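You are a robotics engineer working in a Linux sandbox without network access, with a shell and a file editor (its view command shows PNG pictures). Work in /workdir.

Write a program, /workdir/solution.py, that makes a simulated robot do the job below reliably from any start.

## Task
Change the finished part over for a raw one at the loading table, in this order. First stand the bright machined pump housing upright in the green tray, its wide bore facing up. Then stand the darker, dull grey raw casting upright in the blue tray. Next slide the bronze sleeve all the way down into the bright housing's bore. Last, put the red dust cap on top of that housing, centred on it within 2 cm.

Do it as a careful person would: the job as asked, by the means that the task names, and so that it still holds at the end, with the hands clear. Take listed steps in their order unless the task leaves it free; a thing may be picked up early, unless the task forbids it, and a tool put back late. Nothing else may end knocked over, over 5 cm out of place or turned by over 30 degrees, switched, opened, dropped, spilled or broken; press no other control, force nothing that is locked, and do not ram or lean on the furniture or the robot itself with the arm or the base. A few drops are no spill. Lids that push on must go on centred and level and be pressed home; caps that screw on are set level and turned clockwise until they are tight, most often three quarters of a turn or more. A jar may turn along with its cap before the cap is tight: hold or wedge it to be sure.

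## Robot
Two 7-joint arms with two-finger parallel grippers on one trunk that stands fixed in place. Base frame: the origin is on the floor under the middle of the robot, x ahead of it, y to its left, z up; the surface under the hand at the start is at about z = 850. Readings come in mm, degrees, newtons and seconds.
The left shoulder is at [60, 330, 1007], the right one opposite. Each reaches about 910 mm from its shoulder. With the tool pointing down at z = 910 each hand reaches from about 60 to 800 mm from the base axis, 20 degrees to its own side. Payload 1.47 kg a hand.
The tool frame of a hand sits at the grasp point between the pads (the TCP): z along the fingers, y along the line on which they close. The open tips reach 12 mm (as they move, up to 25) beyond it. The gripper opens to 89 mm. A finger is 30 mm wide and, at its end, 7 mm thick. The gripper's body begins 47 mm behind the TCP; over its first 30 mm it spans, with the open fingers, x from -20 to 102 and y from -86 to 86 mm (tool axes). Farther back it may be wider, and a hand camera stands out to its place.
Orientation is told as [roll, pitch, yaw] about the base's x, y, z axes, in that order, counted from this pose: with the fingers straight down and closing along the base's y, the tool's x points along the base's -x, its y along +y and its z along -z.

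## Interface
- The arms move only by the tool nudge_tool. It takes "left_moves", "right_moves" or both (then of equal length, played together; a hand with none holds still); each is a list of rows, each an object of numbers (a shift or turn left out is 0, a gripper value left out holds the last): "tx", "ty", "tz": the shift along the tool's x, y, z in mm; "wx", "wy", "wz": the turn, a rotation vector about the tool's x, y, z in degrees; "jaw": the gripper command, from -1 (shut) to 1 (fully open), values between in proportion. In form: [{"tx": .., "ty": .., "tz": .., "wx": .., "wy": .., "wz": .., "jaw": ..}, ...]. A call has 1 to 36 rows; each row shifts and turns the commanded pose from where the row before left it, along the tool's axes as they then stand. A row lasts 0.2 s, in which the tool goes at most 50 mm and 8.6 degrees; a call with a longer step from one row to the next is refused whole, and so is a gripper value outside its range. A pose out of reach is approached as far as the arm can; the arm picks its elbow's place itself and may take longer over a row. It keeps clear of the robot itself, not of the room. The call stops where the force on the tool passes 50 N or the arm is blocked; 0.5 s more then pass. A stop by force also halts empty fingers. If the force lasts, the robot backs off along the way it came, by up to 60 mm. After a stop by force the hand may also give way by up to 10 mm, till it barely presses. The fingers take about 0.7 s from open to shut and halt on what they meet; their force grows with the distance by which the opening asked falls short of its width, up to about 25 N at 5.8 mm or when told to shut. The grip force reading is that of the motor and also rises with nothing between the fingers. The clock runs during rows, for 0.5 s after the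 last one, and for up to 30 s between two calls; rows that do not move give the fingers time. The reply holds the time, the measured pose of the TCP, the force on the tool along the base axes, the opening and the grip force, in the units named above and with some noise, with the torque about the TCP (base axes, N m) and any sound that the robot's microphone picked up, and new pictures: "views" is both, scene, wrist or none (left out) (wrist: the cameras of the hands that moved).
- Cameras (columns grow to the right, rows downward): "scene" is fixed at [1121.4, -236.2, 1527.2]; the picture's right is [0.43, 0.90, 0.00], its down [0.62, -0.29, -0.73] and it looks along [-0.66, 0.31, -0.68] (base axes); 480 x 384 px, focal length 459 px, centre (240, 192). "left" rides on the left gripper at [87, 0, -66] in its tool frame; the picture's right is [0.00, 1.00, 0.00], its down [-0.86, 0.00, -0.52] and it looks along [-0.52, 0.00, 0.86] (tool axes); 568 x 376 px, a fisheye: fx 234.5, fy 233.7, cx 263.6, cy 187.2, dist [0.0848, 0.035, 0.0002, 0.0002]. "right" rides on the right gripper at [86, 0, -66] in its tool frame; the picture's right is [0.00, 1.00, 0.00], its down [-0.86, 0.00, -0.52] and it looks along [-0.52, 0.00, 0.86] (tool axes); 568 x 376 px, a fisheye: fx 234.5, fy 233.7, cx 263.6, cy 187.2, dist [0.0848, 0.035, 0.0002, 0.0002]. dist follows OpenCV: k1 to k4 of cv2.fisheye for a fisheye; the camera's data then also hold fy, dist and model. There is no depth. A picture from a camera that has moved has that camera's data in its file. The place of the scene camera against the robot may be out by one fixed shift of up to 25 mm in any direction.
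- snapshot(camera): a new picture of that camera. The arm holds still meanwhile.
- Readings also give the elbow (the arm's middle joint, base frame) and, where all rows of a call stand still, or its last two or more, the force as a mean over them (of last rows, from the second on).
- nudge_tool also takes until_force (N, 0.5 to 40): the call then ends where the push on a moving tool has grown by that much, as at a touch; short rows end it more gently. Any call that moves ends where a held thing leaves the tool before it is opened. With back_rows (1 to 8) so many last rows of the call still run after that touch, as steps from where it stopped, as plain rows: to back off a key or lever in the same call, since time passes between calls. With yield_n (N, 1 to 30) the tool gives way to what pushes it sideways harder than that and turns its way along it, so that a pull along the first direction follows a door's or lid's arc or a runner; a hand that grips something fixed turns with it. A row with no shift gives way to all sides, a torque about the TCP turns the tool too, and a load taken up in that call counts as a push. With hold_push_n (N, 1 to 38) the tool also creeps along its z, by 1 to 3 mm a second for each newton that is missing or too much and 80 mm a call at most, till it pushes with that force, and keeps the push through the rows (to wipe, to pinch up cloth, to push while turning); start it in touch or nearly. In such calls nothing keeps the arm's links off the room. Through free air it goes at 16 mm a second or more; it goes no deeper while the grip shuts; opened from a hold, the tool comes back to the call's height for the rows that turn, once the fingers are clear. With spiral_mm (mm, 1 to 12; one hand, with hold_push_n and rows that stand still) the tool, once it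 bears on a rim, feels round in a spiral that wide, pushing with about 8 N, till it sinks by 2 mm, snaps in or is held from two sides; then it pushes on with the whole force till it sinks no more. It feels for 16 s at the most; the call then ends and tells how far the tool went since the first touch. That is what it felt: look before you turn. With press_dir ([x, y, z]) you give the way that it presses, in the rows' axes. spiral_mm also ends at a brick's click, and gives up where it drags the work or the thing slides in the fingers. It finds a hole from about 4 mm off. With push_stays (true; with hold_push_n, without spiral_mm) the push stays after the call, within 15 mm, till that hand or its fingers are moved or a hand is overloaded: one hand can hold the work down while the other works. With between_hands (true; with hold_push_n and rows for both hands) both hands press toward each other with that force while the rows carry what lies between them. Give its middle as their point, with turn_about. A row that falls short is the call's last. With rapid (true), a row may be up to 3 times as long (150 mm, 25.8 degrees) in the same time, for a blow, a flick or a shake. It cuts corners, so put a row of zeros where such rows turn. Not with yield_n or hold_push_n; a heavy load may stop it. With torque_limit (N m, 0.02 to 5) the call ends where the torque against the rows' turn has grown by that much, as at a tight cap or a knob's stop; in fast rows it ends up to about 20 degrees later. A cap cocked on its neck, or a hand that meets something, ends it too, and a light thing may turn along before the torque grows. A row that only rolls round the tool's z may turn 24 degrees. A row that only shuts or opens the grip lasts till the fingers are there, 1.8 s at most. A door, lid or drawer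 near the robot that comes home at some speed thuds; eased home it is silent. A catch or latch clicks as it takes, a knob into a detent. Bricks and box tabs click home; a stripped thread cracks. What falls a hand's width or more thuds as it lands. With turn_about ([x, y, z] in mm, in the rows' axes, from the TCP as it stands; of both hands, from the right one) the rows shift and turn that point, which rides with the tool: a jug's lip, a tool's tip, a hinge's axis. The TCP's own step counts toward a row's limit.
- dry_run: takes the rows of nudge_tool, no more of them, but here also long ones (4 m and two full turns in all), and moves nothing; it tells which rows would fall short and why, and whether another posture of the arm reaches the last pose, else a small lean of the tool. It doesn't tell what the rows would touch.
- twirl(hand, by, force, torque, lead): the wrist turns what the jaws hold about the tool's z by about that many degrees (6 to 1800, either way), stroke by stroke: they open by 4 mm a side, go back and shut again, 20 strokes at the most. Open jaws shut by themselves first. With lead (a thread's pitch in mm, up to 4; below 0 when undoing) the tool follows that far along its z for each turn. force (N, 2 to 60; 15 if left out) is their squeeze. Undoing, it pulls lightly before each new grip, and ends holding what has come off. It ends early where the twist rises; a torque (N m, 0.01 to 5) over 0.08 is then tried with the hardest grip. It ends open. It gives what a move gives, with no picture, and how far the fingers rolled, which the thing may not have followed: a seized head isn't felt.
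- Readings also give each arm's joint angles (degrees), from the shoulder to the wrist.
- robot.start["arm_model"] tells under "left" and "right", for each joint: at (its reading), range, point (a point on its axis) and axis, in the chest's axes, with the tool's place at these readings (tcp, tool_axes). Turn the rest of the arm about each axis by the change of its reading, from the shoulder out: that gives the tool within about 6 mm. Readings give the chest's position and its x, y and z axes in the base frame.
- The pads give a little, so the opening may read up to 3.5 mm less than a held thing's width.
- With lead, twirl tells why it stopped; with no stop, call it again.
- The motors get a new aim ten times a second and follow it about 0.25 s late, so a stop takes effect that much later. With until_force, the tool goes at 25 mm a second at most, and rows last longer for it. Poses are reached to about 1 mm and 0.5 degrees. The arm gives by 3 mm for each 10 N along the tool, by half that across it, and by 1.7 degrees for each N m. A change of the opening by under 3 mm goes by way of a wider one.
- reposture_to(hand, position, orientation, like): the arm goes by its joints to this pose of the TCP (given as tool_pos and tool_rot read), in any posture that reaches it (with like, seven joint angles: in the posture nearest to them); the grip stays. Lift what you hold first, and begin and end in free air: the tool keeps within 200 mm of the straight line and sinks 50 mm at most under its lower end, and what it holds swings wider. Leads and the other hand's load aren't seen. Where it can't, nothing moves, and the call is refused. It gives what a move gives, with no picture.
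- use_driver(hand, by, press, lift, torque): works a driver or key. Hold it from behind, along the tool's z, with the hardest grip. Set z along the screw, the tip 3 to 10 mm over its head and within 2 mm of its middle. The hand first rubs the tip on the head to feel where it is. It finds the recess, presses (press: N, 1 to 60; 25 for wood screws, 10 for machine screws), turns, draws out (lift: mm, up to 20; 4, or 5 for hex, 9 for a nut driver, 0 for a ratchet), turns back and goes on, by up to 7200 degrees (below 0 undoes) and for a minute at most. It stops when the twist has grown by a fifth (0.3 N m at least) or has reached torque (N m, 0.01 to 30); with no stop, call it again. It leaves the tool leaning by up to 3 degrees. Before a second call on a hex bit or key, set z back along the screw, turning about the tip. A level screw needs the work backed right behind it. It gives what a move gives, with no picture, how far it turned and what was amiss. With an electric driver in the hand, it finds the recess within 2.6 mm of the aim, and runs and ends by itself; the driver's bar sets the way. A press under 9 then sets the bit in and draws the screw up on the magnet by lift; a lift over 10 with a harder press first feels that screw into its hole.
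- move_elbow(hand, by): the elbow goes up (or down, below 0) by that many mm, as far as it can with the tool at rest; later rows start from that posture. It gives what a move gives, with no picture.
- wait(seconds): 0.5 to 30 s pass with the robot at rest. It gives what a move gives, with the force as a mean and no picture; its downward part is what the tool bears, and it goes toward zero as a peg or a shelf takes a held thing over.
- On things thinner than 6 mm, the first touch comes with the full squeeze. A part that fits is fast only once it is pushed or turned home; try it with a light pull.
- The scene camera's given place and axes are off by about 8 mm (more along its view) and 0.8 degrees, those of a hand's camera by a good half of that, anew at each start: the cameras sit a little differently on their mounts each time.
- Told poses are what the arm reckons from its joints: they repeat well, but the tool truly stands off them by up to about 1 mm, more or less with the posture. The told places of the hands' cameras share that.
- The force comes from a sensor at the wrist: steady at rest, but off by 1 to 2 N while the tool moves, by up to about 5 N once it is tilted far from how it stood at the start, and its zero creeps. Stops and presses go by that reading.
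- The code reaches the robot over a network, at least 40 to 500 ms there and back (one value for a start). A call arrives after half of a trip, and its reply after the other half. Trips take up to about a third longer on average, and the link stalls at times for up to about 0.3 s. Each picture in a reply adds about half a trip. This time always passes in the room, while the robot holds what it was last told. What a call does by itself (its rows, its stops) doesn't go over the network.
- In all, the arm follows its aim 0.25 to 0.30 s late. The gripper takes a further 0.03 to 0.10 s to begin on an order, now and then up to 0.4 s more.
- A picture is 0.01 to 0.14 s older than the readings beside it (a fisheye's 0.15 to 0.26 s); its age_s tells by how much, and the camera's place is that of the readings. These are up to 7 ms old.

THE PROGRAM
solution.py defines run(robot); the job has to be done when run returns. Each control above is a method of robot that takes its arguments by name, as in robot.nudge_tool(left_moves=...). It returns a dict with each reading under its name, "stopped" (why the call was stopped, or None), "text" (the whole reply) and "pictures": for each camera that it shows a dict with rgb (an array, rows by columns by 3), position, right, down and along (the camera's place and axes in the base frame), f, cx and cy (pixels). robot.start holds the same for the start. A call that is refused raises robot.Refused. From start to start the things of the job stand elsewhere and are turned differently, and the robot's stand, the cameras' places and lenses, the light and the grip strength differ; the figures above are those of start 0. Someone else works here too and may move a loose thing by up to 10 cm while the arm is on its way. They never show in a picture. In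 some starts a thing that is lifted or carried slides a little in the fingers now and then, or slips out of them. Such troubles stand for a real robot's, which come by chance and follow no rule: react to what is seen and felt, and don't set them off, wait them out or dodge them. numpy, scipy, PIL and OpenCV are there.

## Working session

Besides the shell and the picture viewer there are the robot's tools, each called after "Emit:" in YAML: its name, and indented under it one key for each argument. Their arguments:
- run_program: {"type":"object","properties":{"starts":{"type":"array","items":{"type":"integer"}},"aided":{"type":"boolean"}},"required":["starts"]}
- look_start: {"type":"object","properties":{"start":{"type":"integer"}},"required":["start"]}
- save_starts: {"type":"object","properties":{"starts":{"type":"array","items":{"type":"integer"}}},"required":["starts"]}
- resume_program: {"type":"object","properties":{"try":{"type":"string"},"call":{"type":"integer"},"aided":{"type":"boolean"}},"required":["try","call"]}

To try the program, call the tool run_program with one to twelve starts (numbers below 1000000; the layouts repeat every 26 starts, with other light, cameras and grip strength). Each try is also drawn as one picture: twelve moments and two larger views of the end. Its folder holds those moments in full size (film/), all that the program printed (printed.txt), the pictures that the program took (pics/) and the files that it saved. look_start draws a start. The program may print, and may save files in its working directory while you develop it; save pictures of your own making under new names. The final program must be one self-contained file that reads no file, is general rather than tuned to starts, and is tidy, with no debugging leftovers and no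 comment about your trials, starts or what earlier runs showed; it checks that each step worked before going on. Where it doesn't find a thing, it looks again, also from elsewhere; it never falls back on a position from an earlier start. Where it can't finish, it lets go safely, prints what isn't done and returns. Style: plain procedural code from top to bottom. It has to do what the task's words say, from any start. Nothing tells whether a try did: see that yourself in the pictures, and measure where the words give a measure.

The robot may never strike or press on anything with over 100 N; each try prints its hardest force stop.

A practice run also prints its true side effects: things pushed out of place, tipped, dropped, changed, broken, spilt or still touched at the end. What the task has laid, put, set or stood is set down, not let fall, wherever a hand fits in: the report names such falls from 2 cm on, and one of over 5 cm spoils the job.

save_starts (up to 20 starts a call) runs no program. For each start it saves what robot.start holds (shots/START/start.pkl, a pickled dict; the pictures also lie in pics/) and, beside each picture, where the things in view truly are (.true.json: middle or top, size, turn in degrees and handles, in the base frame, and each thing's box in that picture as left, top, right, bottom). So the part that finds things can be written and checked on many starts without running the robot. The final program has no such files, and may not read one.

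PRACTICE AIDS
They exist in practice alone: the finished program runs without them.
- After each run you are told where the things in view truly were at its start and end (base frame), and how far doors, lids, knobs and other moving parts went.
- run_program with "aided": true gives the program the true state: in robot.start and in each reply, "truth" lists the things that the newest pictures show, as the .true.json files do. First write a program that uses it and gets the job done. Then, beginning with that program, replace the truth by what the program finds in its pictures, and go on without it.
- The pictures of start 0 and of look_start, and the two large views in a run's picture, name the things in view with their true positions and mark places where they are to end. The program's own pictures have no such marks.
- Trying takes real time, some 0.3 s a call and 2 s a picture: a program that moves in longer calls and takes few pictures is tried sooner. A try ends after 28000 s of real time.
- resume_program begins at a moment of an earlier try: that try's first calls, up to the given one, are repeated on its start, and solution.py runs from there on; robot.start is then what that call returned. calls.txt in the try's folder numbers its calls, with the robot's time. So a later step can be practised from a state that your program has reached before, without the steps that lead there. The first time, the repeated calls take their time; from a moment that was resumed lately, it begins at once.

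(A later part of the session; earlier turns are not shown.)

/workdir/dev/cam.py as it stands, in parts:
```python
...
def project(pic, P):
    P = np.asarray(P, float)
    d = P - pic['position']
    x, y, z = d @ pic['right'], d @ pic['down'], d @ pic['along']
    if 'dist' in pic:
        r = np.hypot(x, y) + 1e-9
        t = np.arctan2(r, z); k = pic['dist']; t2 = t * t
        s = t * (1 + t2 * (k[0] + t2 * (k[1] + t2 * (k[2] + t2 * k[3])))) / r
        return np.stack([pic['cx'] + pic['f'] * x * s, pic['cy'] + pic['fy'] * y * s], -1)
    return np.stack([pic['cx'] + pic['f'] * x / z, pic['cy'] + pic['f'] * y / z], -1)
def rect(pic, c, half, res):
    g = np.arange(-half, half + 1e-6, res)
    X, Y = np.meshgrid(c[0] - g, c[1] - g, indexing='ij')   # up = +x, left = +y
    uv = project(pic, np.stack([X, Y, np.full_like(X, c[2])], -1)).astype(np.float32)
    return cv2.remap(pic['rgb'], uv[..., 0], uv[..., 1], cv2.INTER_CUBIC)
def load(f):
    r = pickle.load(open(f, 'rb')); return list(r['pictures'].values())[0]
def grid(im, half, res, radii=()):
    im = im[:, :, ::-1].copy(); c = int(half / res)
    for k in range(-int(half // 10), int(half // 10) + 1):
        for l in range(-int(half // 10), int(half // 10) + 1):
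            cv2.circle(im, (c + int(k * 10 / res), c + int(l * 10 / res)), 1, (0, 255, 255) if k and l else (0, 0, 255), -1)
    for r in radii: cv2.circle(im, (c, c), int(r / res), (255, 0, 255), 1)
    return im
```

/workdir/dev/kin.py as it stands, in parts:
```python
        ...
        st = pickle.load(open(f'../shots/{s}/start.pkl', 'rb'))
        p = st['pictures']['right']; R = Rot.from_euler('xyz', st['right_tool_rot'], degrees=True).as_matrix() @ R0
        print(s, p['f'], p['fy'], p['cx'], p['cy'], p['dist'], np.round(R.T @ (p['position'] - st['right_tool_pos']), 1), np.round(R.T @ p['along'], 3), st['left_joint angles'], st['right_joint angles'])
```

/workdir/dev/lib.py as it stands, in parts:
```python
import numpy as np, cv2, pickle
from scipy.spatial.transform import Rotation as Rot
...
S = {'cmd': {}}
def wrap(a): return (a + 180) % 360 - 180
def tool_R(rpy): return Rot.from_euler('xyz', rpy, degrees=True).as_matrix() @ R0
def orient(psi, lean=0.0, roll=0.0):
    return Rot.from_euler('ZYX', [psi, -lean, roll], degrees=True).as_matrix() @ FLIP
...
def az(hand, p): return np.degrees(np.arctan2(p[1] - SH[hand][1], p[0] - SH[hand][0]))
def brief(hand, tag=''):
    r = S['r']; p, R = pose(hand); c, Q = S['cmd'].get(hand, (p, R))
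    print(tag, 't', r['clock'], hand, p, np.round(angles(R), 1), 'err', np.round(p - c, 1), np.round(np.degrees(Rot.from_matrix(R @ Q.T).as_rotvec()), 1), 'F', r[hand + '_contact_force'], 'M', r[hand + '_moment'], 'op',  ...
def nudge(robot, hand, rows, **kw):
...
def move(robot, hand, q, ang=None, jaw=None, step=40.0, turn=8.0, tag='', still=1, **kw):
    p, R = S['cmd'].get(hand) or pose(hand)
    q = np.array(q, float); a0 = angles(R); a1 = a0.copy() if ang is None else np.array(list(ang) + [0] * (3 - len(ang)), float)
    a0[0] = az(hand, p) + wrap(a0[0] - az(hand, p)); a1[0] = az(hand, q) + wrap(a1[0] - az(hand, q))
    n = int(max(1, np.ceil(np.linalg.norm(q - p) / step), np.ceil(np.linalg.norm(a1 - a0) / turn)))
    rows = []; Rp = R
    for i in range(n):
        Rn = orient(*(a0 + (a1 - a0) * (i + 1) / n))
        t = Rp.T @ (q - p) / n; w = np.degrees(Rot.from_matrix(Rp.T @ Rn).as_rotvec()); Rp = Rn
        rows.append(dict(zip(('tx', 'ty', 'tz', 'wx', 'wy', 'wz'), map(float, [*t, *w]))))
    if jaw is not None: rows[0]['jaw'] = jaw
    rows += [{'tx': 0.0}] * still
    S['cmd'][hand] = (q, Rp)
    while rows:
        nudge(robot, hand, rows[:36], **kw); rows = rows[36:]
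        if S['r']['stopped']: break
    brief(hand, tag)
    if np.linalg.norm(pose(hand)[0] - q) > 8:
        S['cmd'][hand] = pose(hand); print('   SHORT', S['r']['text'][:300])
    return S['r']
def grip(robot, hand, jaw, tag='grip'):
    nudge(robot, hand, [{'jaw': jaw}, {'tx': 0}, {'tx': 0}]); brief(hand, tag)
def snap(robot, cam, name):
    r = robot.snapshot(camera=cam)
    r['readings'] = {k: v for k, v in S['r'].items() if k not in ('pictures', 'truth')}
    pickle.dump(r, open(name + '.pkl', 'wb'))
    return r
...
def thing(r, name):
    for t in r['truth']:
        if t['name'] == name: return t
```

View /workdir/dev/a.png

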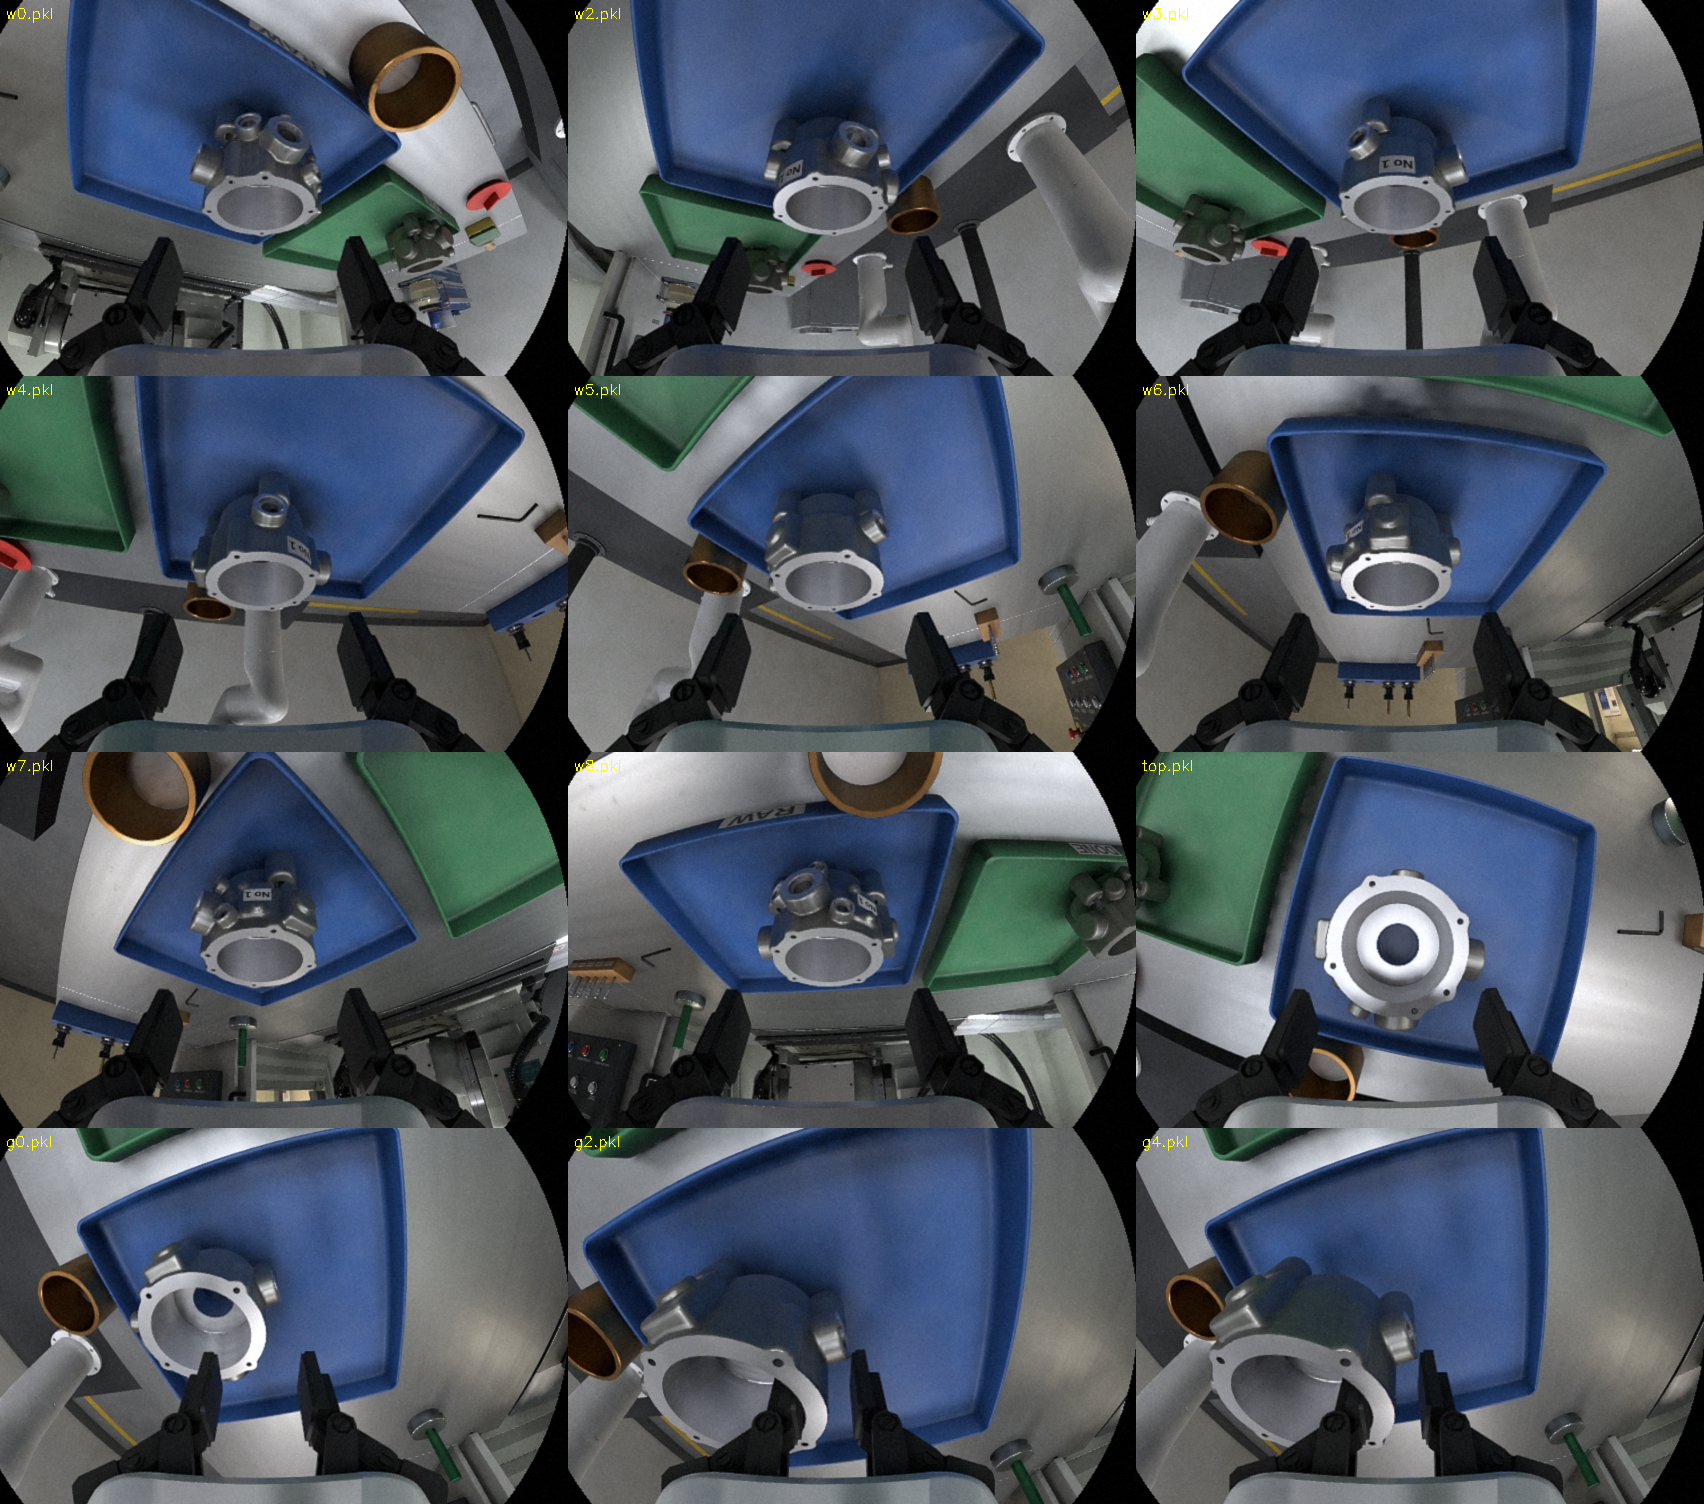

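```bash
cd /workdir; sed -i "s/print('   SHORT', S\['r'\]\['text'\]\[:300\])/print('   SHORT')/; s/^import numpy as np, cv2, pickle/import numpy as np, cv2, pickle\nnp.set_printoptions(suppress=True, precision=2)/; s/r\['stopped'\] or ''/(r['stopped'] or '')[:70]/" dev/lib.py; cat dev/lib.py > solution.py; cat >> solution.py <<'E'
def unit(a): return np.array([np.cos(np.radians(a)), np.sin(np.radians(a)), 0])
def where(robot, hand, name):
    t = thing(robot.snapshot(camera='scene'), name)
    print('        ', t['centre'], t['yaw'], 'tilt', t['tilt'], t['foot_top_z'])
    y = np.radians(t['yaw'] + 90)
    return np.array(t['centre']) + [3 * np.cos(y) - np.sin(y), 3 * np.sin(y) + np.cos(y), 44]
def run(robot):
    S['r'] = robot.start
    for hand, name, rad, phis in (('right', 'machined pump housing', 49, (180, 165, 150, 135, 120, 100, 60, 20, -60, -90, -120, -165)), ('left', 'raw casting', 47, (180, 150, 100, 60, 0, -90, -130))):
        H = where(robot, hand, name)
        for phi in phis:
            a = az(hand, H)
            psi = min((phi + 90, phi - 90), key=lambda p: abs(wrap(p - a)))
            G = H + rad * unit(phi)
            move(robot, hand, G + [0, 0, 50], [psi, 0], jaw=0.1, tag='over %d' % phi)
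            move(robot, hand, G + [0, 0, -8], step=10, until_force=10, tag='down')
            grip(robot, hand, -1.0, 'GRIP %d' % phi)
            grip(robot, hand, 0.1, 'open')
            move(robot, hand, G + [0, 0, 50], tag='up')
            H = where(robot, hand, name)
        for lean, side in ((15, 90), (25, 90), (25, -90), (35, 90)):
            psi = az(hand, H); phi = psi + side
            G = H + rad * unit(phi)
            z = orient(psi, lean)[:, 2]
            move(robot, hand, G - 60 * z, [psi, lean], jaw=0.2, tag='over lean %d' % lean)
            move(robot, hand, G + 8 * z, step=10, until_force=10, tag='down')
            grip(robot, hand, -1.0, 'GRIP lean %d' % lean)
            where(robot, hand, name)
            move(robot, hand, G + 8 * z + [0, 0, 45], step=8, tag='LIFT', still=5)
            where(robot, hand, name)
            snap(robot, hand, '%s_%d_%d' % (hand, lean, side))
            move(robot, hand, G + 8 * z + [0, 0, -10], step=4, until_force=8, tag='set', still=0)
            grip(robot, hand, 0.2, 'open')
            move(robot, hand, G - 60 * z, tag='up')
            H = where(robot, hand, name)
        move(robot, hand, [300, -450 if hand == 'right' else 450, 1100], [0, 0], tag='park')
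E
```

```text
(no output)
```

Emit:
run_program:
  starts: [21]
  aided: true

```text
start 21: the program ran to its end; ended at 337 s after 206 calls; force stops 0; side effects: none; picture: runs/005_start21/film.png
truly, at the start (base frame, mm): machined pump housing middle [460.0, -236.0, 898.0], turned -90.0 degrees; green parts tray top [546.0, 60.0, 854.0], turned -90.0 degrees; raw casting middle [473.0, 129.0, 898.0], turned -90.0 degrees; blue parts tray top [503.0, -275.0, 854.0], turned -90.0 degrees; bronze sleeve middle [321.0, -191.0, 877.0], turned -90.0 degrees; dust cap middle [326.0, 162.0, 866.0], turned 47.0 degrees; parts tray middle [503.0, -275.0, 867.0], turned -90.0 degrees; parts tray middle [546.0, 60.0, 867.0], turned -90.0 degrees; sponge middle [380.0, 350.0, 866.0]
truly, at the end (base frame, mm): machined pump housing middle [521.0, -198.0, 898.0], turned -51.0 degrees; green parts tray top [547.0, 60.0, 854.0], turned -90.0 degrees; raw casting middle [537.0, 137.0, 898.0], turned -68.0 degrees; blue parts tray top [503.0, -275.0, 854.0], turned -90.0 degrees; bronze sleeve middle [321.0, -191.0, 877.0], turned -90.0 degrees; No 1 housing's bore top [522.0, -195.0, 888.0], turned -57.0 degrees; dust cap middle [326.0, 162.0, 866.0], turned 47.0 degrees; chip brush middle [400.0, 500.0, 859.0], turned -90.0 degrees; sponge middle [380.0, 350.0, 866.0]; parts tray middle [503.0, -275.0, 867.0], turned -90.0 degrees; hex key middle [566.0, -550.0, 852.0], turned -78.0 degrees; pin gauge middle [581.0, -676.0, 893.0], turned -90.0 degrees; pin gauge middle [581.0, -708.0, 893.0], turned -90.0 degrees
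truly, parts that move: right table drawer slides from 0 (shut) to 320 (open) mm: 0 at the start, 0 to 0 on the way, 0 at the end; left table drawer slides from 0 (shut) to 320 (open) mm: 0 at the start, 0 to 0 on the way, 0 at the end
 op 18.4 20.5 J [ 19 -10   9 136  -2  30   8] 
         [524.0, 131.0, 936.0] -75.0 tilt 12 [874.0, 998.0]
set t 312.4 left [501.8 102.5 947.1] [-21.8  25.1   0.3] err [0. 0. 0.] [0. 0. 0.] F [0.0, 2.1, -6.6] M [-0.18, 0.35, -0.06] op 18.1 21.2 J [ 18  -7  10 138  -4  24  10] stopped in row 11 (left hand): the force on the tool changed by as muc
   SHORT
open t 313.9 left [503.  102.3 947.3] [-21.6  25.5  -0.2] err [ 1.2 -0.2  0.2] [-0.6 -0.2 -0. ] F [1.0, 1.0, 0.5] M [-0.11, 0.18, -0.09] op 53.2 0.0 J [ 18  -8   9 138  -3  24   9] 
up t 315.2 left [477.1 112.9 996.5] [-21.6  25.5  -0.2] err [ 0.9 -0.2  0.1] [-0.6 -0.2 -0. ] F [0.5, 1.1, 0.3] M [-0.14, 0.09, -0.08] op 53.2 0.0 J [ 20 -17   8 139   0  33   7] 
         [524.0, 130.0, 898.0] -74.0 tilt 0 [854.0, 942.0]
over lean 35 t 317.0 left [514.4 188.7 990.9] [-23.1  35.2  -0.4] err [ 1.1  0.2 -0.2] [-0.4 -0.1 -0.3] F [0.5, 1.4, 0.7] M [-0.15, 0.13, -0.12] op 53.2 0.0 J [ 22 -19  -5 147   8  17 -14] 
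down t 320.6 left [549.1 172.4 935.8] [-22.9  35.2  -0.6] err [-0.1 -0.9  0.4] [-0.5  0.  -0.2] F [-1.2, 1.0, 1.9] M [-0.17, 0.21, -0.22] op 53.6 1.1 J [ 28  -5  -8 144  18   6 -21] 
GRIP lean 35 t 322.3 left [549.8 172.4 936.2] [-23.3  35.2  -0.1] err [ 0.6 -0.9  0.8] [-0.2 -0.2 -0.3] F [-2.3, -0.1, 3.6] M [0.05, 0.17, -0.19] op 22.0 20.9 J [ 27  -5  -8 143  17   6 -20] 
         [536.0, 135.0, 898.0] -68.0 tilt 1 [853.0, 943.0]
LIFT t 326.2 left [550.  172.7 980.2] [-23.   35.3  -0.2] err [ 0.8 -0.6 -0.2] [-0.3 -0.2 -0.1] F [0.6, 1.3, -9.8] M [0.25, 0.04, -0.13] op 22.0 20.6 J [ 24 -10  -6 141   9  14 -14] 
         [538.0, 136.0, 943.0] -68.0 tilt 1 [898.0, 988.0]
set t 330.2 left [550.2 173.7 936.3] [-22.7  35.   -0.6] err [0. 0. 0.] [0. 0. 0.] F [-0.1, 1.8, -6.6] M [0.23, 0.02, -0.13] op 22.0 20.8 J [ 28  -5  -8 143  18   7 -21] stopped in row 14 (left hand): the force on the tool changed by as muc
   SHORT
open t 332.6 left [550.3 172.5 935.3] [-22.7  35.2  -0.6] err [ 0.1 -1.2 -1. ] [-0.1 -0.2 -0. ] F [0.7, 1.6, 0.5] M [-0.17, 0.14, -0.15] op 53.6 0.0 J [ 28  -4  -8 143  18   6 -21] 
up t 333.9 left [513.  187.8 989.7] [-22.7  35.2  -0.5] err [-0.3 -0.7 -1.4] [-0.  -0.2  0.1] F [0.9, 1.7, 0.8] M [-0.16, 0.18, -0.16] op 53.6 0.0 J [ 22 -19  -5 147   8  17 -13] 
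         [537.0, 137.0, 898.0] -68.0 tilt 0 [854.0, 942.0]
park t 336.9 left [ 299.1  450.  1097.9] [ 0.1  0.6 -0.2] err [-0.9  0.  -2.1] [-0.2 -0.6  0.1] F [-0.2, -0.3, -0.5] M [0.06, -0.02, -0.01] op 53.6 0.1 J [ -2 -43 -15 130 -10  91 -14]
```

```bash
cd /workdir/runs/005*; grep -v "^over\|^open\|^up\|SHORT" printed.txt | sed 's/ J \[.*\]//' | cut -c1-190
```

```text
         [460.0, -236.0, 898.0] -90.0 tilt 0 [854.0, 942.0]
down t 6.7 right [ 413.9 -235.1  933.6] [90.  -0.1  0.1] err [-0.1 -0.1 -0.4] [-0.1  0.1 -0. ] F [0.1, -0.1, -0.2] M [0.01, 0.02, 0.0] op 48.8 0.0 
GRIP 180 t 8.2 right [ 413.4 -235.1  933.8] [90.  -0.1  0.1] err [-0.6 -0.1 -0.2] [-0.1  0.1 -0. ] F [-1.0, 0.3, 0.0] M [-0.11, -0.07, -0.01] op 32.5 20.6 
         [461.0, -236.0, 898.0] -90.0 tilt 0 [854.0, 942.0]
down t 16.2 right [ 416.9 -222.7  933.8] [75.1 -0.1  0.2] err [ 0.2 -0.4 -0.2] [-0.   0.2  0.1] F [-0.1, 0.0, 0.0] M [0.0, -0.02, 0.0] op 49.2 0.2 
GRIP 165 t 17.9 right [ 416.3 -222.6  933.9] [75.1 -0.1  0.3] err [-0.4 -0.3 -0.1] [-0.   0.3  0.1] F [0.6, 0.0, -0.2] M [-0.01, 0.1, 0.02] op 31.2 20.9 
         [461.0, -236.0, 898.0] -90.0 tilt 0 [854.0, 942.0]
down t 25.4 right [ 421.2 -210.9  933.8] [60.2  0.1  0.1] err [-0.4 -0.4 -0.2] [0.1 0.  0.2] F [0.1, 0.0, 0.1] M [0.0, 0.0, 0.01] op 48.8 0.1 
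GRIP 150 t 27.1 right [ 421.8 -211.1  934.3] [60.1  0.1 -0.5] err [ 0.2 -0.6  0.3] [-0.2 -0.5  0.1] F [2.5, -1.1, 0.3] M [-0.14, -0.24, -0.03] op 23.9 21.0 
         [459.0, -235.0, 898.0] -90.0 tilt 0 [854.0, 942.0]
down t 34.7 right [ 426.8 -199.2  933.1] [45.2 -0.1  0.3] err [-0.6  0.2 -0.9] [0.1 0.3 0.2] F [-0.3, 0.0, -0.3] M [-0.01, -0.05, 0.0] op 48.8 0.1 
GRIP 135 t 36.4 right [ 427.7 -200.4  933.5] [45.1 -0.1  0.2] err [ 0.3 -1.  -0.5] [0.1 0.2 0.1] F [1.6, -2.1, 0.0] M [-0.06, 0.07, 0.04] op 14.1 20.6 
         [454.0, -230.0, 898.0] -89.0 tilt 0 [854.0, 942.0]
down t 44.1 right [ 432.2 -187.2  932.8] [30.2 -0.2  0.2] err [-0.3 -0.7 -1.2] [0.1 0.3 0.2] F [-0.2, -0.2, -0.1] M [0.03, -0.02, 0.0] op 48.8 0.1 
GRIP 120 t 45.8 right [ 432.4 -187.3  933.1] [30.2 -0.1  0.2] err [-0.1 -0.8 -0.9] [0.1 0.2 0.2] F [0.7, -0.8, -0.5] M [-0.02, 0.02, 0.0] op 28.3 21.3 
         [454.0, -230.0, 898.0] -89.0 tilt 0 [854.0, 942.0]
down t 53.6 right [ 448.1 -180.6  933. ] [ 9.9 -0.1 -0. ] err [-0.4  0.1 -1. ] [-0.   0.1 -0.1] F [-0.3, -0.2, -0.3] M [0.03, -0.05, 0.0] op 49.2 0.0 
GRIP 100 t 55.3 right [ 448.2 -181.1  933.3] [ 9.8 -0.1  0. ] err [-0.3 -0.4 -0.7] [-0.   0.1 -0.2] F [-0.1, -2.2, -0.1] M [-0.06, -0.09, -0.04] op 27.2 20.5 
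         [454.0, -229.0, 898.0] -89.0 tilt 0 [854.0, 942.0]
down t 63.6 right [ 481.3 -185.5  932.8] [-30.1  -0.2   0. ] err [-0.2  0.  -1.2] [ 0.1  0.2 -0.1] F [0.1, 0.0, -0.1] M [0.01, 0.02, 0.0] op 48.8 0.1 
GRIP 60 t 65.3 right [ 481.  -186.9  933.2] [-30.2  -0.2  -0.1] err [-0.5 -1.4 -0.8] [ 0.   0.2 -0.2] F [-1.4, -2.5, 0.5] M [-0.05, -0.01, -0.02] op 13.7 21.0 
         [458.0, -223.0, 898.0] -89.0 tilt 0 [854.0, 942.0]
down t 73.7 right [ 507.2 -205.3  932.7] [-70.   -0.2  -0.2] err [ 0.2 -0.1 -1.3] [0.1 0.3 0. ] F [-0.1, -0.3, -0.2] M [0.05, -0.02, 0.0] op 48.8 0.0 
GRIP 20 t 75.4 right [ 506.1 -205.7  933. ] [-70.   -0.2  -0.3] err [-0.9 -0.5 -1. ] [0.1 0.4 0. ] F [-2.6, -1.0, 0.4] M [-0.03, 0.03, -0.04] op 27.2 21.2 
         [459.0, -223.0, 898.0] -89.0 tilt 0 [854.0, 942.0]
down t 85.2 right [ 486.3 -264.5  932.5] [30.  -0.   0.1] err [-0.2 -0.1 -1.5] [0.1 0.  0. ] F [-0.3, -0.1, -0.4] M [0.02, -0.04, 0.01] op 48.8 0.1 
GRIP -60 t 86.8 right [ 486.2 -264.5  932.7] [30.1  0.1  0.2] err [-0.3 -0.1 -1.3] [0.2 0.  0.1] F [-0.5, -0.3, -0.3] M [0.01, -0.06, -0.01] op 30.8 21.1 
         [459.0, -223.0, 898.0] -89.0 tilt 0 [854.0, 942.0]
down t 94.8 right [ 461.4 -270.9  932.2] [-0.2 -0.1  0.1] err [-0.6  0.  -1.8] [ 0.1  0.1 -0.2] F [-0.2, 0.1, -0.5] M [-0.02, -0.04, 0.0] op 48.5 0.1 
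GRIP -90 t 96.5 right [ 461.4 -271.1  932.4] [-0.2 -0.1  0.1] err [-0.6 -0.2 -1.6] [ 0.1  0.1 -0.2] F [0.5, -1.6, -0.3] M [0.13, 0.0, -0.05] op 30.8 20.7 
         [459.0, -223.0, 898.0] -89.0 tilt 0 [854.0, 942.0]
down t 104.5 right [ 437.1 -264.1  932.2] [-30.   -0.    0.1] err [-0.4  0.3 -1.8] [ 0.1 -0.  -0. ] F [0.0, -0.2, -0.2] M [0.03, -0.01, 0.01] op 48.8 0.1 
GRIP -120 t 106.2 right [ 437.8 -263.2  932.6] [-29.9   0.1   0.3] err [ 0.3  1.2 -1.4] [ 0.2 -0.2  0.1] F [1.1, 2.1, -0.3] M [0.02, -0.11, -0.02] op 13.1 21.5 
         [456.0, -229.0, 898.0] -84.0 tilt 0 [854.0, 942.0]
down t 114.7 right [ 410.9 -240.1  931.7] [-75.1  -0.   -0.1] err [-0.6  0.3 -2.3] [-0.   0.1 -0.1] F [-0.1, 0.2, -0.4] M [-0.03, -0.01, 0.0] op 49.2 0.1 
GRIP -165 t 116.4 right [ 410.9 -240.1  931.8] [-75.1  -0.   -0.1] err [-0.6  0.3 -2.2] [-0.   0.1 -0.1] F [0.0, -0.3, 0.1] M [0.15, -0.18, 0.03] op 30.8 20.7 
         [456.0, -229.0, 898.0] -84.0 tilt 0 [854.0, 942.0]
down t 126.4 right [ 448.7 -179.8  932. ] [14.4 15.   0. ] err [-0.  -0.1 -2.3] [ 0. -0.  0.] F [-0.3, 0.1, -0.7] M [0.0, -0.07, -0.01] op 53.6 0.0 
GRIP lean 15 t 128.1 right [ 448.2 -180.1  932.3] [14.2 14.8  0.1] err [-0.5 -0.4 -2. ] [ 0.   0.2 -0.2] F [-0.7, -2.6, 0.2] M [0.05, 0.03, -0.04] op 29.6 21.0 
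         [459.0, -227.0, 898.0] -81.0 tilt 0 [854.0, 942.0]
LIFT t 131.2 right [ 448.  -179.5  977. ] [14.1 15.   0.3] err [-0.7  0.2 -2.3] [ 0.3  0.1 -0.2] F [-0.6, 0.0, -10.1] M [0.43, 0.05, 0.0] op 29.3 20.8 
         [463.0, -224.0, 936.0] -79.0 tilt 11 [878.0, 995.0]
set t 134.9 right [ 447.4 -179.9  938.8] [14.5 14.9 -0.8] err [0. 0. 0.] [0. 0. 0.] F [-0.8, -0.6, -6.0] M [0.16, 0.15, -0.03] op 28.9 20.8 stopped in row 12 (right hand): the force on the t
         [468.0, -223.0, 898.0] -77.0 tilt 0 [854.0, 942.0]
down t 143.0 right [ 462.3 -172.6  934.6] [14.3 25.   0.8] err [ 0.9  0.5 -0.1] [ 0.7  0.2 -0.2] F [-0.6, 0.0, -0.8] M [0.02, -0.13, 0.0] op 53.6 0.0 
GRIP lean 25 t 144.7 right [ 462.  -172.8  935. ] [14.5 24.8  0.8] err [0.6 0.3 0.3] [0.7 0.4 0. ] F [-2.9, -1.3, 2.4] M [-0.1, -0.03, -0.17] op 31.9 21.1 
         [474.0, -219.0, 898.0] -70.0 tilt 0 [854.0, 942.0]
LIFT t 147.9 right [ 462.6 -173.2  978.9] [14.5 25.   1. ] err [ 1.2 -0.1 -0.8] [0.9 0.2 0.1] F [-0.7, -0.2, -10.3] M [0.43, 0.07, 0.0] op 31.2 21.1 
         [484.0, -214.0, 932.0] -65.0 tilt 17 [867.0, 997.0]
set t 151.1 right [ 461.5 -173.   948. ] [14.7 24.9  0.5] err [0. 0. 0.] [0. 0. 0.] F [-0.8, -0.4, -8.0] M [0.2, 0.11, -0.03] op 30.0 20.9 stopped in row 10 (right hand): the force on the to
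         [488.0, -207.0, 898.0] -53.0 tilt 0 [854.0, 942.0]
down t 159.4 right [ 507.3 -250.7  934.1] [16.1 25.1  0.3] err [ 0.5 -0.2 -0.6] [ 0.3 -0.  -0.1] F [-0.9, 0.3, -0.6] M [-0.02, -0.18, -0.03] op 53.6 0.0 
GRIP lean 25 t 160.9 right [ 507.3 -250.2  934.3] [16.4 24.7  0. ] err [ 0.5  0.3 -0.4] [-0.1  0.3  0.1] F [-2.1, 2.1, 0.4] M [-0.22, 0.06, -0.04] op 35.5 21.2 
         [494.0, -206.0, 898.0] -57.0 tilt 0 [854.0, 943.0]
LIFT t 164.1 right [ 507.3 -251.1  979. ] [15.9 25.   0.2] err [ 0.5 -0.6 -0.7] [ 0.2  0.1 -0.3] F [-0.6, -0.1, -10.4] M [-0.41, -0.18, -0.01] op 35.1 21.1 
         [503.0, -206.0, 935.0] -61.0 tilt 15 [869.0, 1000.0]
set t 167.2 right [ 507.9 -251.1  951.8] [16.1 24.9  0.8] err [0. 0. 0.] [0. 0. 0.] F [-0.7, 0.0, -8.8] M [-0.31, -0.09, 0.01] op 33.6 20.9 stopped in row 10 (right hand): the force on the t
         [513.0, -208.0, 898.0] -64.0 tilt 0 [854.0, 942.0]
down t 175.3 right [ 506.2 -156.6  934.9] [15.3 35.2 -0.4] err [-0.6  0.7 -0.5] [-0.3 -0.3 -0.2] F [-2.2, -0.3, -0.5] M [-0.04, -0.2, -0.1] op 53.6 0.3 
GRIP lean 35 t 176.8 right [ 506.2 -156.7  935.9] [15.2 35.2 -0.3] err [-0.6  0.6  0.5] [-0.2 -0.3 -0.2] F [-1.4, 0.4, 2.0] M [-0.05, 0.02, -0.07] op 31.5 20.9 
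         [519.0, -202.0, 898.0] -56.0 tilt 0 [854.0, 942.0]
LIFT t 180.0 right [ 506.5 -156.7  979.6] [15.3 35.1 -0.2] err [-0.3  0.6 -0.8] [-0.1 -0.1 -0.1] F [-0.8, 0.0, -7.2] M [0.06, -0.09, -0.05] op 10.8 20.7 
         [519.0, -192.0, 906.0] -50.0 tilt 9 [849.0, 963.0]
set t 182.5 right [ 506.7 -156.1  966.2] [15.9 35.6 -0.7] err [0. 0. 0.] [0. 0. 0.] F [-0.1, 1.2, -4.9] M [0.07, -0.2, 0.05] op 10.4 21.4 stopped in row 7 (right hand): the force on the tool
         [521.0, -198.0, 898.0] -51.0 tilt 0 [854.0, 942.0]
park t 188.5 right [ 298.2 -449.5 1100.5] [-0.3 -0.2  0.2] err [-1.8  0.5  0.5] [ 0.2  0.2 -0.3] F [-0.1, -0.8, -0.1] M [0.11, -0.01, 0.0] op 53.6 0.1 
         [473.0, 129.0, 898.0] -90.0 tilt 0 [854.0, 942.0]
down t 195.3 left [429.1 130.6 933.4] [-90.2   0.3  -0.1] err [ 0.1  0.6 -0.6] [-0.3  0.1 -0.2] F [-0.1, -0.2, 0.0] M [0.03, -0.02, 0.0] op 48.8 0.0 
GRIP 180 t 196.8 left [428.6 130.1 933.5] [-90.1  -0.    0. ] err [-0.4  0.1 -0.5] [ 0.   0.  -0.1] F [0.0, -0.3, 0.2] M [0.04, 0.02, -0.03] op 35.5 20.7 
         [475.0, 129.0, 898.0] -89.0 tilt 0 [854.0, 942.0]
down t 207.8 left [437.6 154.  933.7] [59.9 -0.1 -0.1] err [ 0.3  0.4 -0.3] [-0.1 -0.  -0.1] F [-0.1, -0.2, 0.0] M [0.03, -0.03, 0.01] op 48.5 0.0 
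GRIP 150 t 209.5 left [438.3 153.2 934.3] [59.9 -0.1 -0.5] err [ 1.  -0.4  0.3] [-0.3 -0.4 -0.1] F [1.1, -1.5, 0.5] M [-0.25, -0.14, -0.09] op 27.2 20.8 
         [474.0, 130.0, 898.0] -88.0 tilt 0 [854.0, 942.0]
down t 218.2 left [468.8 178.2 933.5] [10.  -0.  -0.1] err [-0.   0.8 -0.5] [-0.1 -0.   0. ] F [0.1, -0.1, 0.1] M [0.02, 0.01, -0.01] op 48.8 0.0 
GRIP 100 t 219.7 left [468.8 177.6 933.9] [10.  -0.  -0.1] err [-0.   0.2 -0.1] [-0.1 -0.   0. ] F [-0.1, -0.8, 0.1] M [0.0, -0.05, 0.05] op 30.4 21.4 
         [475.0, 131.0, 898.0] -88.0 tilt 0 [854.0, 942.0]
down t 227.9 left [501.1 173.1 933.5] [-30.   -0.1  -0.1] err [-0.4  0.3 -0.5] [-0.   0.1  0. ] F [-0.1, -0.1, 0.3] M [0.03, -0.03, -0.01] op 49.2 0.1 
GRIP 60 t 229.6 left [500.6 171.2 933.9] [-30.1  -0.   -0.3] err [-0.9 -1.6 -0.1] [-0.3  0.2 -0.1] F [-1.2, -3.2, 1.5] M [-0.02, 0.05, 0.01] op 16.7 20.5 
         [478.0, 136.0, 898.0] -87.0 tilt 0 [854.0, 942.0]
down t 238.6 left [528.2 137.7 933.2] [-89.9  -0.   -0.1] err [ 0.3  0.5 -0.8] [-0.   0.1  0.1] F [0.1, -0.2, -0.2] M [0.04, 0.01, 0.0] op 48.8 0.0 
GRIP 0 t 240.2 left [527.6 137.5 933.6] [-89.9  -0.   -0.1] err [-0.3  0.3 -0.4] [-0.   0.1  0.1] F [-2.3, -0.3, 0.3] M [-0.12, 0.07, -0.05] op 30.4 20.5 
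         [480.0, 137.0, 898.0] -87.0 tilt 0 [854.0, 942.0]
down t 250.0 left [482.9  91.8 932.7] [-0.1 -0.1  0. ] err [-0.   0.6 -1.3] [ 0.   0.1 -0.1] F [0.4, -0.1, 0.1] M [0.02, 0.06, -0.01] op 49.2 0.1 
GRIP -90 t 251.7 left [482.3  91.1 933. ] [ 0.  -0.1 -0. ] err [-0.6 -0.1 -1. ] [-0.   0.1  0. ] F [-2.0, -1.8, 1.0] M [0.04, -0.03, 0.13] op 34.4 20.6 
         [480.0, 138.0, 898.0] -88.0 tilt 0 [854.0, 942.0]
down t 259.9 left [452.6 103.4 932.7] [-40.1   0.1   0. ] err [-0.2  0.3 -1.3] [-0.1 -0.1 -0.1] F [0.2, 0.0, 0.1] M [0.01, 0.03, 0.0] op 49.2 0.0 
GRIP -130 t 261.5 left [453.6 104.3 933.9] [-39.9   0.2   0.1] err [ 0.8  1.2 -0.1] [-0.1 -0.2  0.1] F [1.6, 2.0, 1.5] M [0.03, 0.0, 0.04] op 16.7 20.6 
         [477.0, 133.0, 898.0] -91.0 tilt 0 [854.0, 942.0]
down t 269.7 left [501.8 176.2 933.3] [-25.1  14.9   0.1] err [ 0.   0.5 -1. ] [ 0.1  0.  -0.1] F [0.3, 0.6, 0.5] M [-0.08, 0.05, -0.02] op 53.6 0.0 
GRIP lean 15 t 271.4 left [501.2 175.2 933.4] [-25.4  14.8   0.5] err [-0.6 -0.5 -0.9] [ 0.5 -0.  -0.2] F [-0.5, -1.6, 2.8] M [0.15, 0.1, -0.04] op 18.8 21.0 
         [485.0, 139.0, 898.0] -85.0 tilt 0 [854.0, 942.0]
LIFT t 274.5 left [501.5 176.4 977. ] [-25.3  14.7   0. ] err [-0.3  0.7 -2.3] [ 0.1  0.3 -0.3] F [0.3, 0.3, -10.0] M [0.34, -0.11, -0.02] op 18.4 21.1 
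         [487.0, 139.0, 939.0] -84.0 tilt 4 [890.0, 989.0]
set t 278.3 left [501.4 176.4 937.8] [-25.2  14.3  -0.2] err [0. 0. 0.] [0. 0. 0.] F [-0.6, 0.2, -6.4] M [0.39, 0.12, 0.0] op 18.4 20.4 stopped in row 13 (left hand): the force on the tool c
         [489.0, 139.0, 898.0] -82.0 tilt 0 [854.0, 942.0]
down t 286.4 left [514.2 181.7 935.2] [-23.7  25.5   0.2] err [ 0.4 -0.4  0.5] [-0.  -0.5  0.1] F [0.5, 1.4, 0.6] M [-0.19, 0.13, -0.1] op 53.6 0.6 
GRIP lean 25 t 288.1 left [514.  181.7 935.9] [-23.7  25.4   0.5] err [ 0.2 -0.4  1.2] [ 0.3 -0.5  0.2] F [0.0, 0.3, 3.1] M [0.1, 0.26, -0.07] op 20.3 20.5 
         [500.0, 145.0, 898.0] -73.0 tilt 0 [854.0, 942.0]
LIFT t 292.1 left [514.  182.  979.9] [-23.7  25.5   0.4] err [ 0.2 -0.1  0.2] [ 0.1 -0.6  0.2] F [0.4, 1.0, -9.5] M [0.28, 0.05, -0.07] op 19.6 21.0 
         [510.0, 143.0, 932.0] -71.0 tilt 15 [869.0, 996.0]
set t 295.1 left [514.  181.9 953.8] [-23.7  25.3   0.3] err [0. 0. 0.] [0. 0. 0.] F [0.3, 1.0, -7.0] M [0.25, 0.19, -0.07] op 19.2 21.0 stopped in row 9 (left hand): the force on the tool c
         [515.0, 145.0, 898.0] -61.0 tilt 0 [854.0, 942.0]
down t 304.2 left [503.  102.2 934.3] [-21.9  25.7  -0.1] err [ 0.2 -0.2 -0.4] [-0.3 -0.6 -0.2] F [0.1, 1.1, 0.4] M [-0.13, 0.05, -0.07] op 53.2 0.1 
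GRIP lean 25 t 305.9 left [503.  102.9 934.7] [-21.4  25.4  -0.5] err [ 0.2  0.5 -0. ] [-0.6 -0.2  0.2] F [1.4, 3.6, 0.8] M [-0.2, 0.28, -0.08] op 20.7 21.7 
         [517.0, 134.0, 898.0] -68.0 tilt 0 [854.0, 942.0]
LIFT t 309.1 left [502.4 102.1 978.8] [-21.5  25.2  -0.4] err [-0.4 -0.3 -0.9] [-0.4 -0.1  0.1] F [0.6, 1.0, -10.1] M [-0.43, 0.31, -0.07] op 18.4 20.5 
         [524.0, 131.0, 936.0] -75.0 tilt 12 [874.0, 998.0]
set t 312.4 left [501.8 102.5 947.1] [-21.8  25.1   0.3] err [0. 0. 0.] [0. 0. 0.] F [0.0, 2.1, -6.6] M [-0.18, 0.35, -0.06] op 18.1 21.2 stopped in row 11 (left hand): the force on the tool
         [524.0, 130.0, 898.0] -74.0 tilt 0 [854.0, 942.0]
down t 320.6 left [549.1 172.4 935.8] [-22.9  35.2  -0.6] err [-0.1 -0.9  0.4] [-0.5  0.  -0.2] F [-1.2, 1.0, 1.9] M [-0.17, 0.21, -0.22] op 53.6 1.1 
GRIP lean 35 t 322.3 left [549.8 172.4 936.2] [-23.3  35.2  -0.1] err [ 0.6 -0.9  0.8] [-0.2 -0.2 -0.3] F [-2.3, -0.1, 3.6] M [0.05, 0.17, -0.19] op 22.0 20.9 
         [536.0, 135.0, 898.0] -68.0 tilt 1 [853.0, 943.0]
LIFT t 326.2 left [550.  172.7 980.2] [-23.   35.3  -0.2] err [ 0.8 -0.6 -0.2] [-0.3 -0.2 -0.1] F [0.6, 1.3, -9.8] M [0.25, 0.04, -0.13] op 22.0 20.6 
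         [538.0, 136.0, 943.0] -68.0 tilt 1 [898.0, 988.0]
set t 330.2 left [550.2 173.7 936.3] [-22.7  35.   -0.6] err [0. 0. 0.] [0. 0. 0.] F [-0.1, 1.8, -6.6] M [0.23, 0.02, -0.13] op 22.0 20.8 stopped in row 14 (left hand): the force on the tool
         [537.0, 137.0, 898.0] -68.0 tilt 0 [854.0, 942.0]
park t 336.9 left [ 299.1  450.  1097.9] [ 0.1  0.6 -0.2] err [-0.9  0.  -2.1] [-0.2 -0.6  0.1] F [-0.2, -0.3, -0.5] M [0.06, -0.02, -0.01] op 53.6 0.1 
```

```bash
cd /workdir/dev; cat > t2.py <<'E'
from cam import *
from lib import *
from scipy.optimize import least_squares
from scipy.ndimage import map_coordinates, gaussian_filter
D='../runs/004_start21/'
names=['v%d'%i for i in range(9)]+['w%d'%i for i in range(9)]+['top']
recs=[pickle.load(open(D+n+'.pkl','rb')) for n in names]
pics=[]
for n,r in zip(names,recs):
    p=r['pictures']['right']; rd=r['readings']; R=tool_R(rd['right_tool_rot']); t=np.array(rd['right_tool_pos'])
    C=np.array([p['right'],p['down'],p['along']]).T
    print(n,R.T@(p['position']-t), np.degrees(Rot.from_matrix(R.T@C).as_rotvec()))
    pics.append(p)
def corr(p,x):
    C=np.array([p['right'],p['down'],p['along']]).T
    q=dict(p); q['position']=p['position']+C@x[:3]; C=C@Rot.from_rotvec(np.radians(x[3:6])).as_matrix()
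    q['right'],q['down'],q['along']=C.T; return q
def ray(p,uv):
    x=(uv[:,0]-p['cx'])/p['f']; y=(uv[:,1]-p['cy'])/p['fy']; r=np.hypot(x,y); t=r.copy(); k=p['dist']
    for i in range(20): t2=t*t; t=r/(1+t2*(k[0]+t2*(k[1]+t2*(k[2]+t2*k[3]))))
    return (np.sin(t)*x/r)[:,None]*p['right']+(np.sin(t)*y/r)[:,None]*p['down']+np.cos(t)[:,None]*p['along']
def hit(p,uv,z):
    d=ray(p,uv); return p['position']+d*((z-p['position'][2])/d[:,2])[:,None]
def edges(p,c,rad,w):
    a=np.radians(np.arange(0,360,4)); u=np.stack([np.cos(a),np.sin(a),0*a],-1)
    s=np.arange(-w,w+.01,0.2)
    P=c+u[:,None]*(rad+s)[None,:,None]; uv=project(p,P)
    im=gaussian_filter(p['rgb'].astype(float),(0.6,0.6,0))
    v=np.stack([map_coordinates(im[...,k],[uv[...,1],uv[...,0]],order=3) for k in range(3)],-1)
    g=np.linalg.norm(np.gradient(v,axis=1),axis=-1); i=g.argmax(1); ok=(i>1)&(i<len(s)-2)&(g.max(1)>1.2)
    return uv[np.arange(len(a)),i][ok]
x=np.array([0,0,0,0,0,0,463,-235,942,37.5])
use=list(range(9))+[18]
for w in (8,4,2,1.5,1.5):
    if w==2: use=range(19)
    E=[edges(corr(pics[i],x),x[6:9],x[9],w) for i in use]
    def res(x,flat=True):
        o=[np.linalg.norm(hit(corr(pics[i],x),e,x[8])[:,:2]-x[6:8],axis=1)-x[9] for i,e in zip(use,E)]
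        return np.concatenate(o) if flat else o
    x=least_squares(res,x,loss='cauchy',f_scale=0.5).x; print(x,np.median(abs(res(x))))
for i,e in zip(use,E):
    P=hit(corr(pics[i],x),e,x[8])[:,:2]
    f=least_squares(lambda c:np.linalg.norm(P-c[:2],axis=1)-c[2],[*x[6:8],x[9]],loss='cauchy',f_scale=0.3)
    print(names[i],len(e),f.x-[*x[6:8],0],np.median(abs(f.fun)).round(2))
ims=[grid(rect(corr(pics[i],x),x[6:9],70,0.28),70,0.28) for i in (18,0,4)]
cv2.imwrite('a.png',np.hstack(ims))
E
python3 t2.py
```

```text
v0 [ 85.21  -0.05 -65.3 ] [-24.38 -24.45  87.54]
v1 [ 85.66   0.76 -65.35] [-24.43 -24.46  87.54]
v2 [ 86.31   0.76 -65.45] [-24.45 -24.45  87.61]
v3 [ 86.54   0.83 -65.6 ] [-24.41 -24.36  87.58]
v4 [ 86.99   0.17 -65.6 ] [-24.43 -24.38  87.54]
v5 [ 87.16  -0.49 -65.3 ] [-24.41 -24.37  87.55]
v6 [ 86.76  -0.74 -65.25] [-24.39 -24.3   87.62]
v7 [ 86.08  -0.75 -65.85] [-24.34 -24.36  87.61]
v8 [ 85.42  -0.64 -65.15] [-24.37 -24.46  87.63]
w0 [ 85.28  -0.48 -65.34] [-24.38 -24.36  87.57]
w1 [ 86.12  -0.89 -65.43] [-24.39 -24.34  87.57]
w2 [ 86.6   -0.77 -65.73] [-24.35 -24.34  87.61]
w3 [ 87.1   -0.41 -65.91] [-24.41 -24.41  87.62]
w4 [ 86.93   0.46 -65.95] [-24.35 -24.42  87.62]
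w5 [ 86.81   0.79 -65.38] [-24.5  -24.38  87.59]
w6 [ 86.11   1.05 -65.23] [-24.4  -24.45  87.63]
w7 [ 86.06   0.76 -65.32] [-24.39 -24.5   87.61]
w8 [ 85.69  -0.25 -64.73] [-24.44 -24.41  87.57]
top [ 86.55   0.22 -65.21] [-24.39 -24.37  87.6 ]
[  -0.25   -1.28  155.11    6.59    2.77  -19.28  463.8  -235.    927.1
    2.32] 0.2265337697437937
[  -0.04    7.72  148.24   33.55  -13.24  -15.87  463.85 -235.13  946.23
    0.4 ] 0.016585789551199714
[   0.02   29.1   113.23   20.64   25.52  -51.82  464.32 -233.71  987.46
    1.57] 0.02077930550595508
[  -0.06   77.64  142.99   -1.75   74.48   76.97  463.82 -234.89 1018.23
    0.32] 0.0072805121251874605
[  -0.21   94.73  129.69   12.57   71.25   74.42  463.87 -234.91 1039.8
    0.41] 0.06725848801457146
v0 0 [0.   0.   0.41] nan
v1 0 [0.   0.   0.41] nan
v2 0 [0.   0.   0.41] nan
v3 0 [0.   0.   0.41] nan
v4 0 [0.   0.   0.41] nan
v5 0 [0.   0.   0.41] nan
v6 0 [0.   0.   0.41] nan
v7 0 [0.   0.   0.41] nan
v8 0 [0.   0.   0.41] nan
w0 22 [-0.95 -0.03  1.06] 0.05
w1 45 [-0.8   0.16  0.62] 0.05
w2 80 [ 78.75 439.85 446.91] 0.0
w3 61 [-0.19  0.04  0.53] 0.06
w4 29 [ 0.04 -0.21  0.35] 0.05
w5 30 [-5214.37  3110.43  6071.96] 0.05
w6 39 [0.31 0.21 0.27] 0.07
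w7 39 [-59.45 -71.32  93.06] 0.02
w8 61 [0.08 0.12 0.47] 0.06
top 0 [0.   0.   0.41] nan
numpy/_core/fromnumeric.py:3860: RuntimeWarning: Mean of empty slice.
  return _methods._mean(a, axis=axis, dtype=dtype,
numpy/_core/_methods.py:144: RuntimeWarning: invalid value encountered in scalar divide
  ret = ret.dtype.type(ret / rcount)
```

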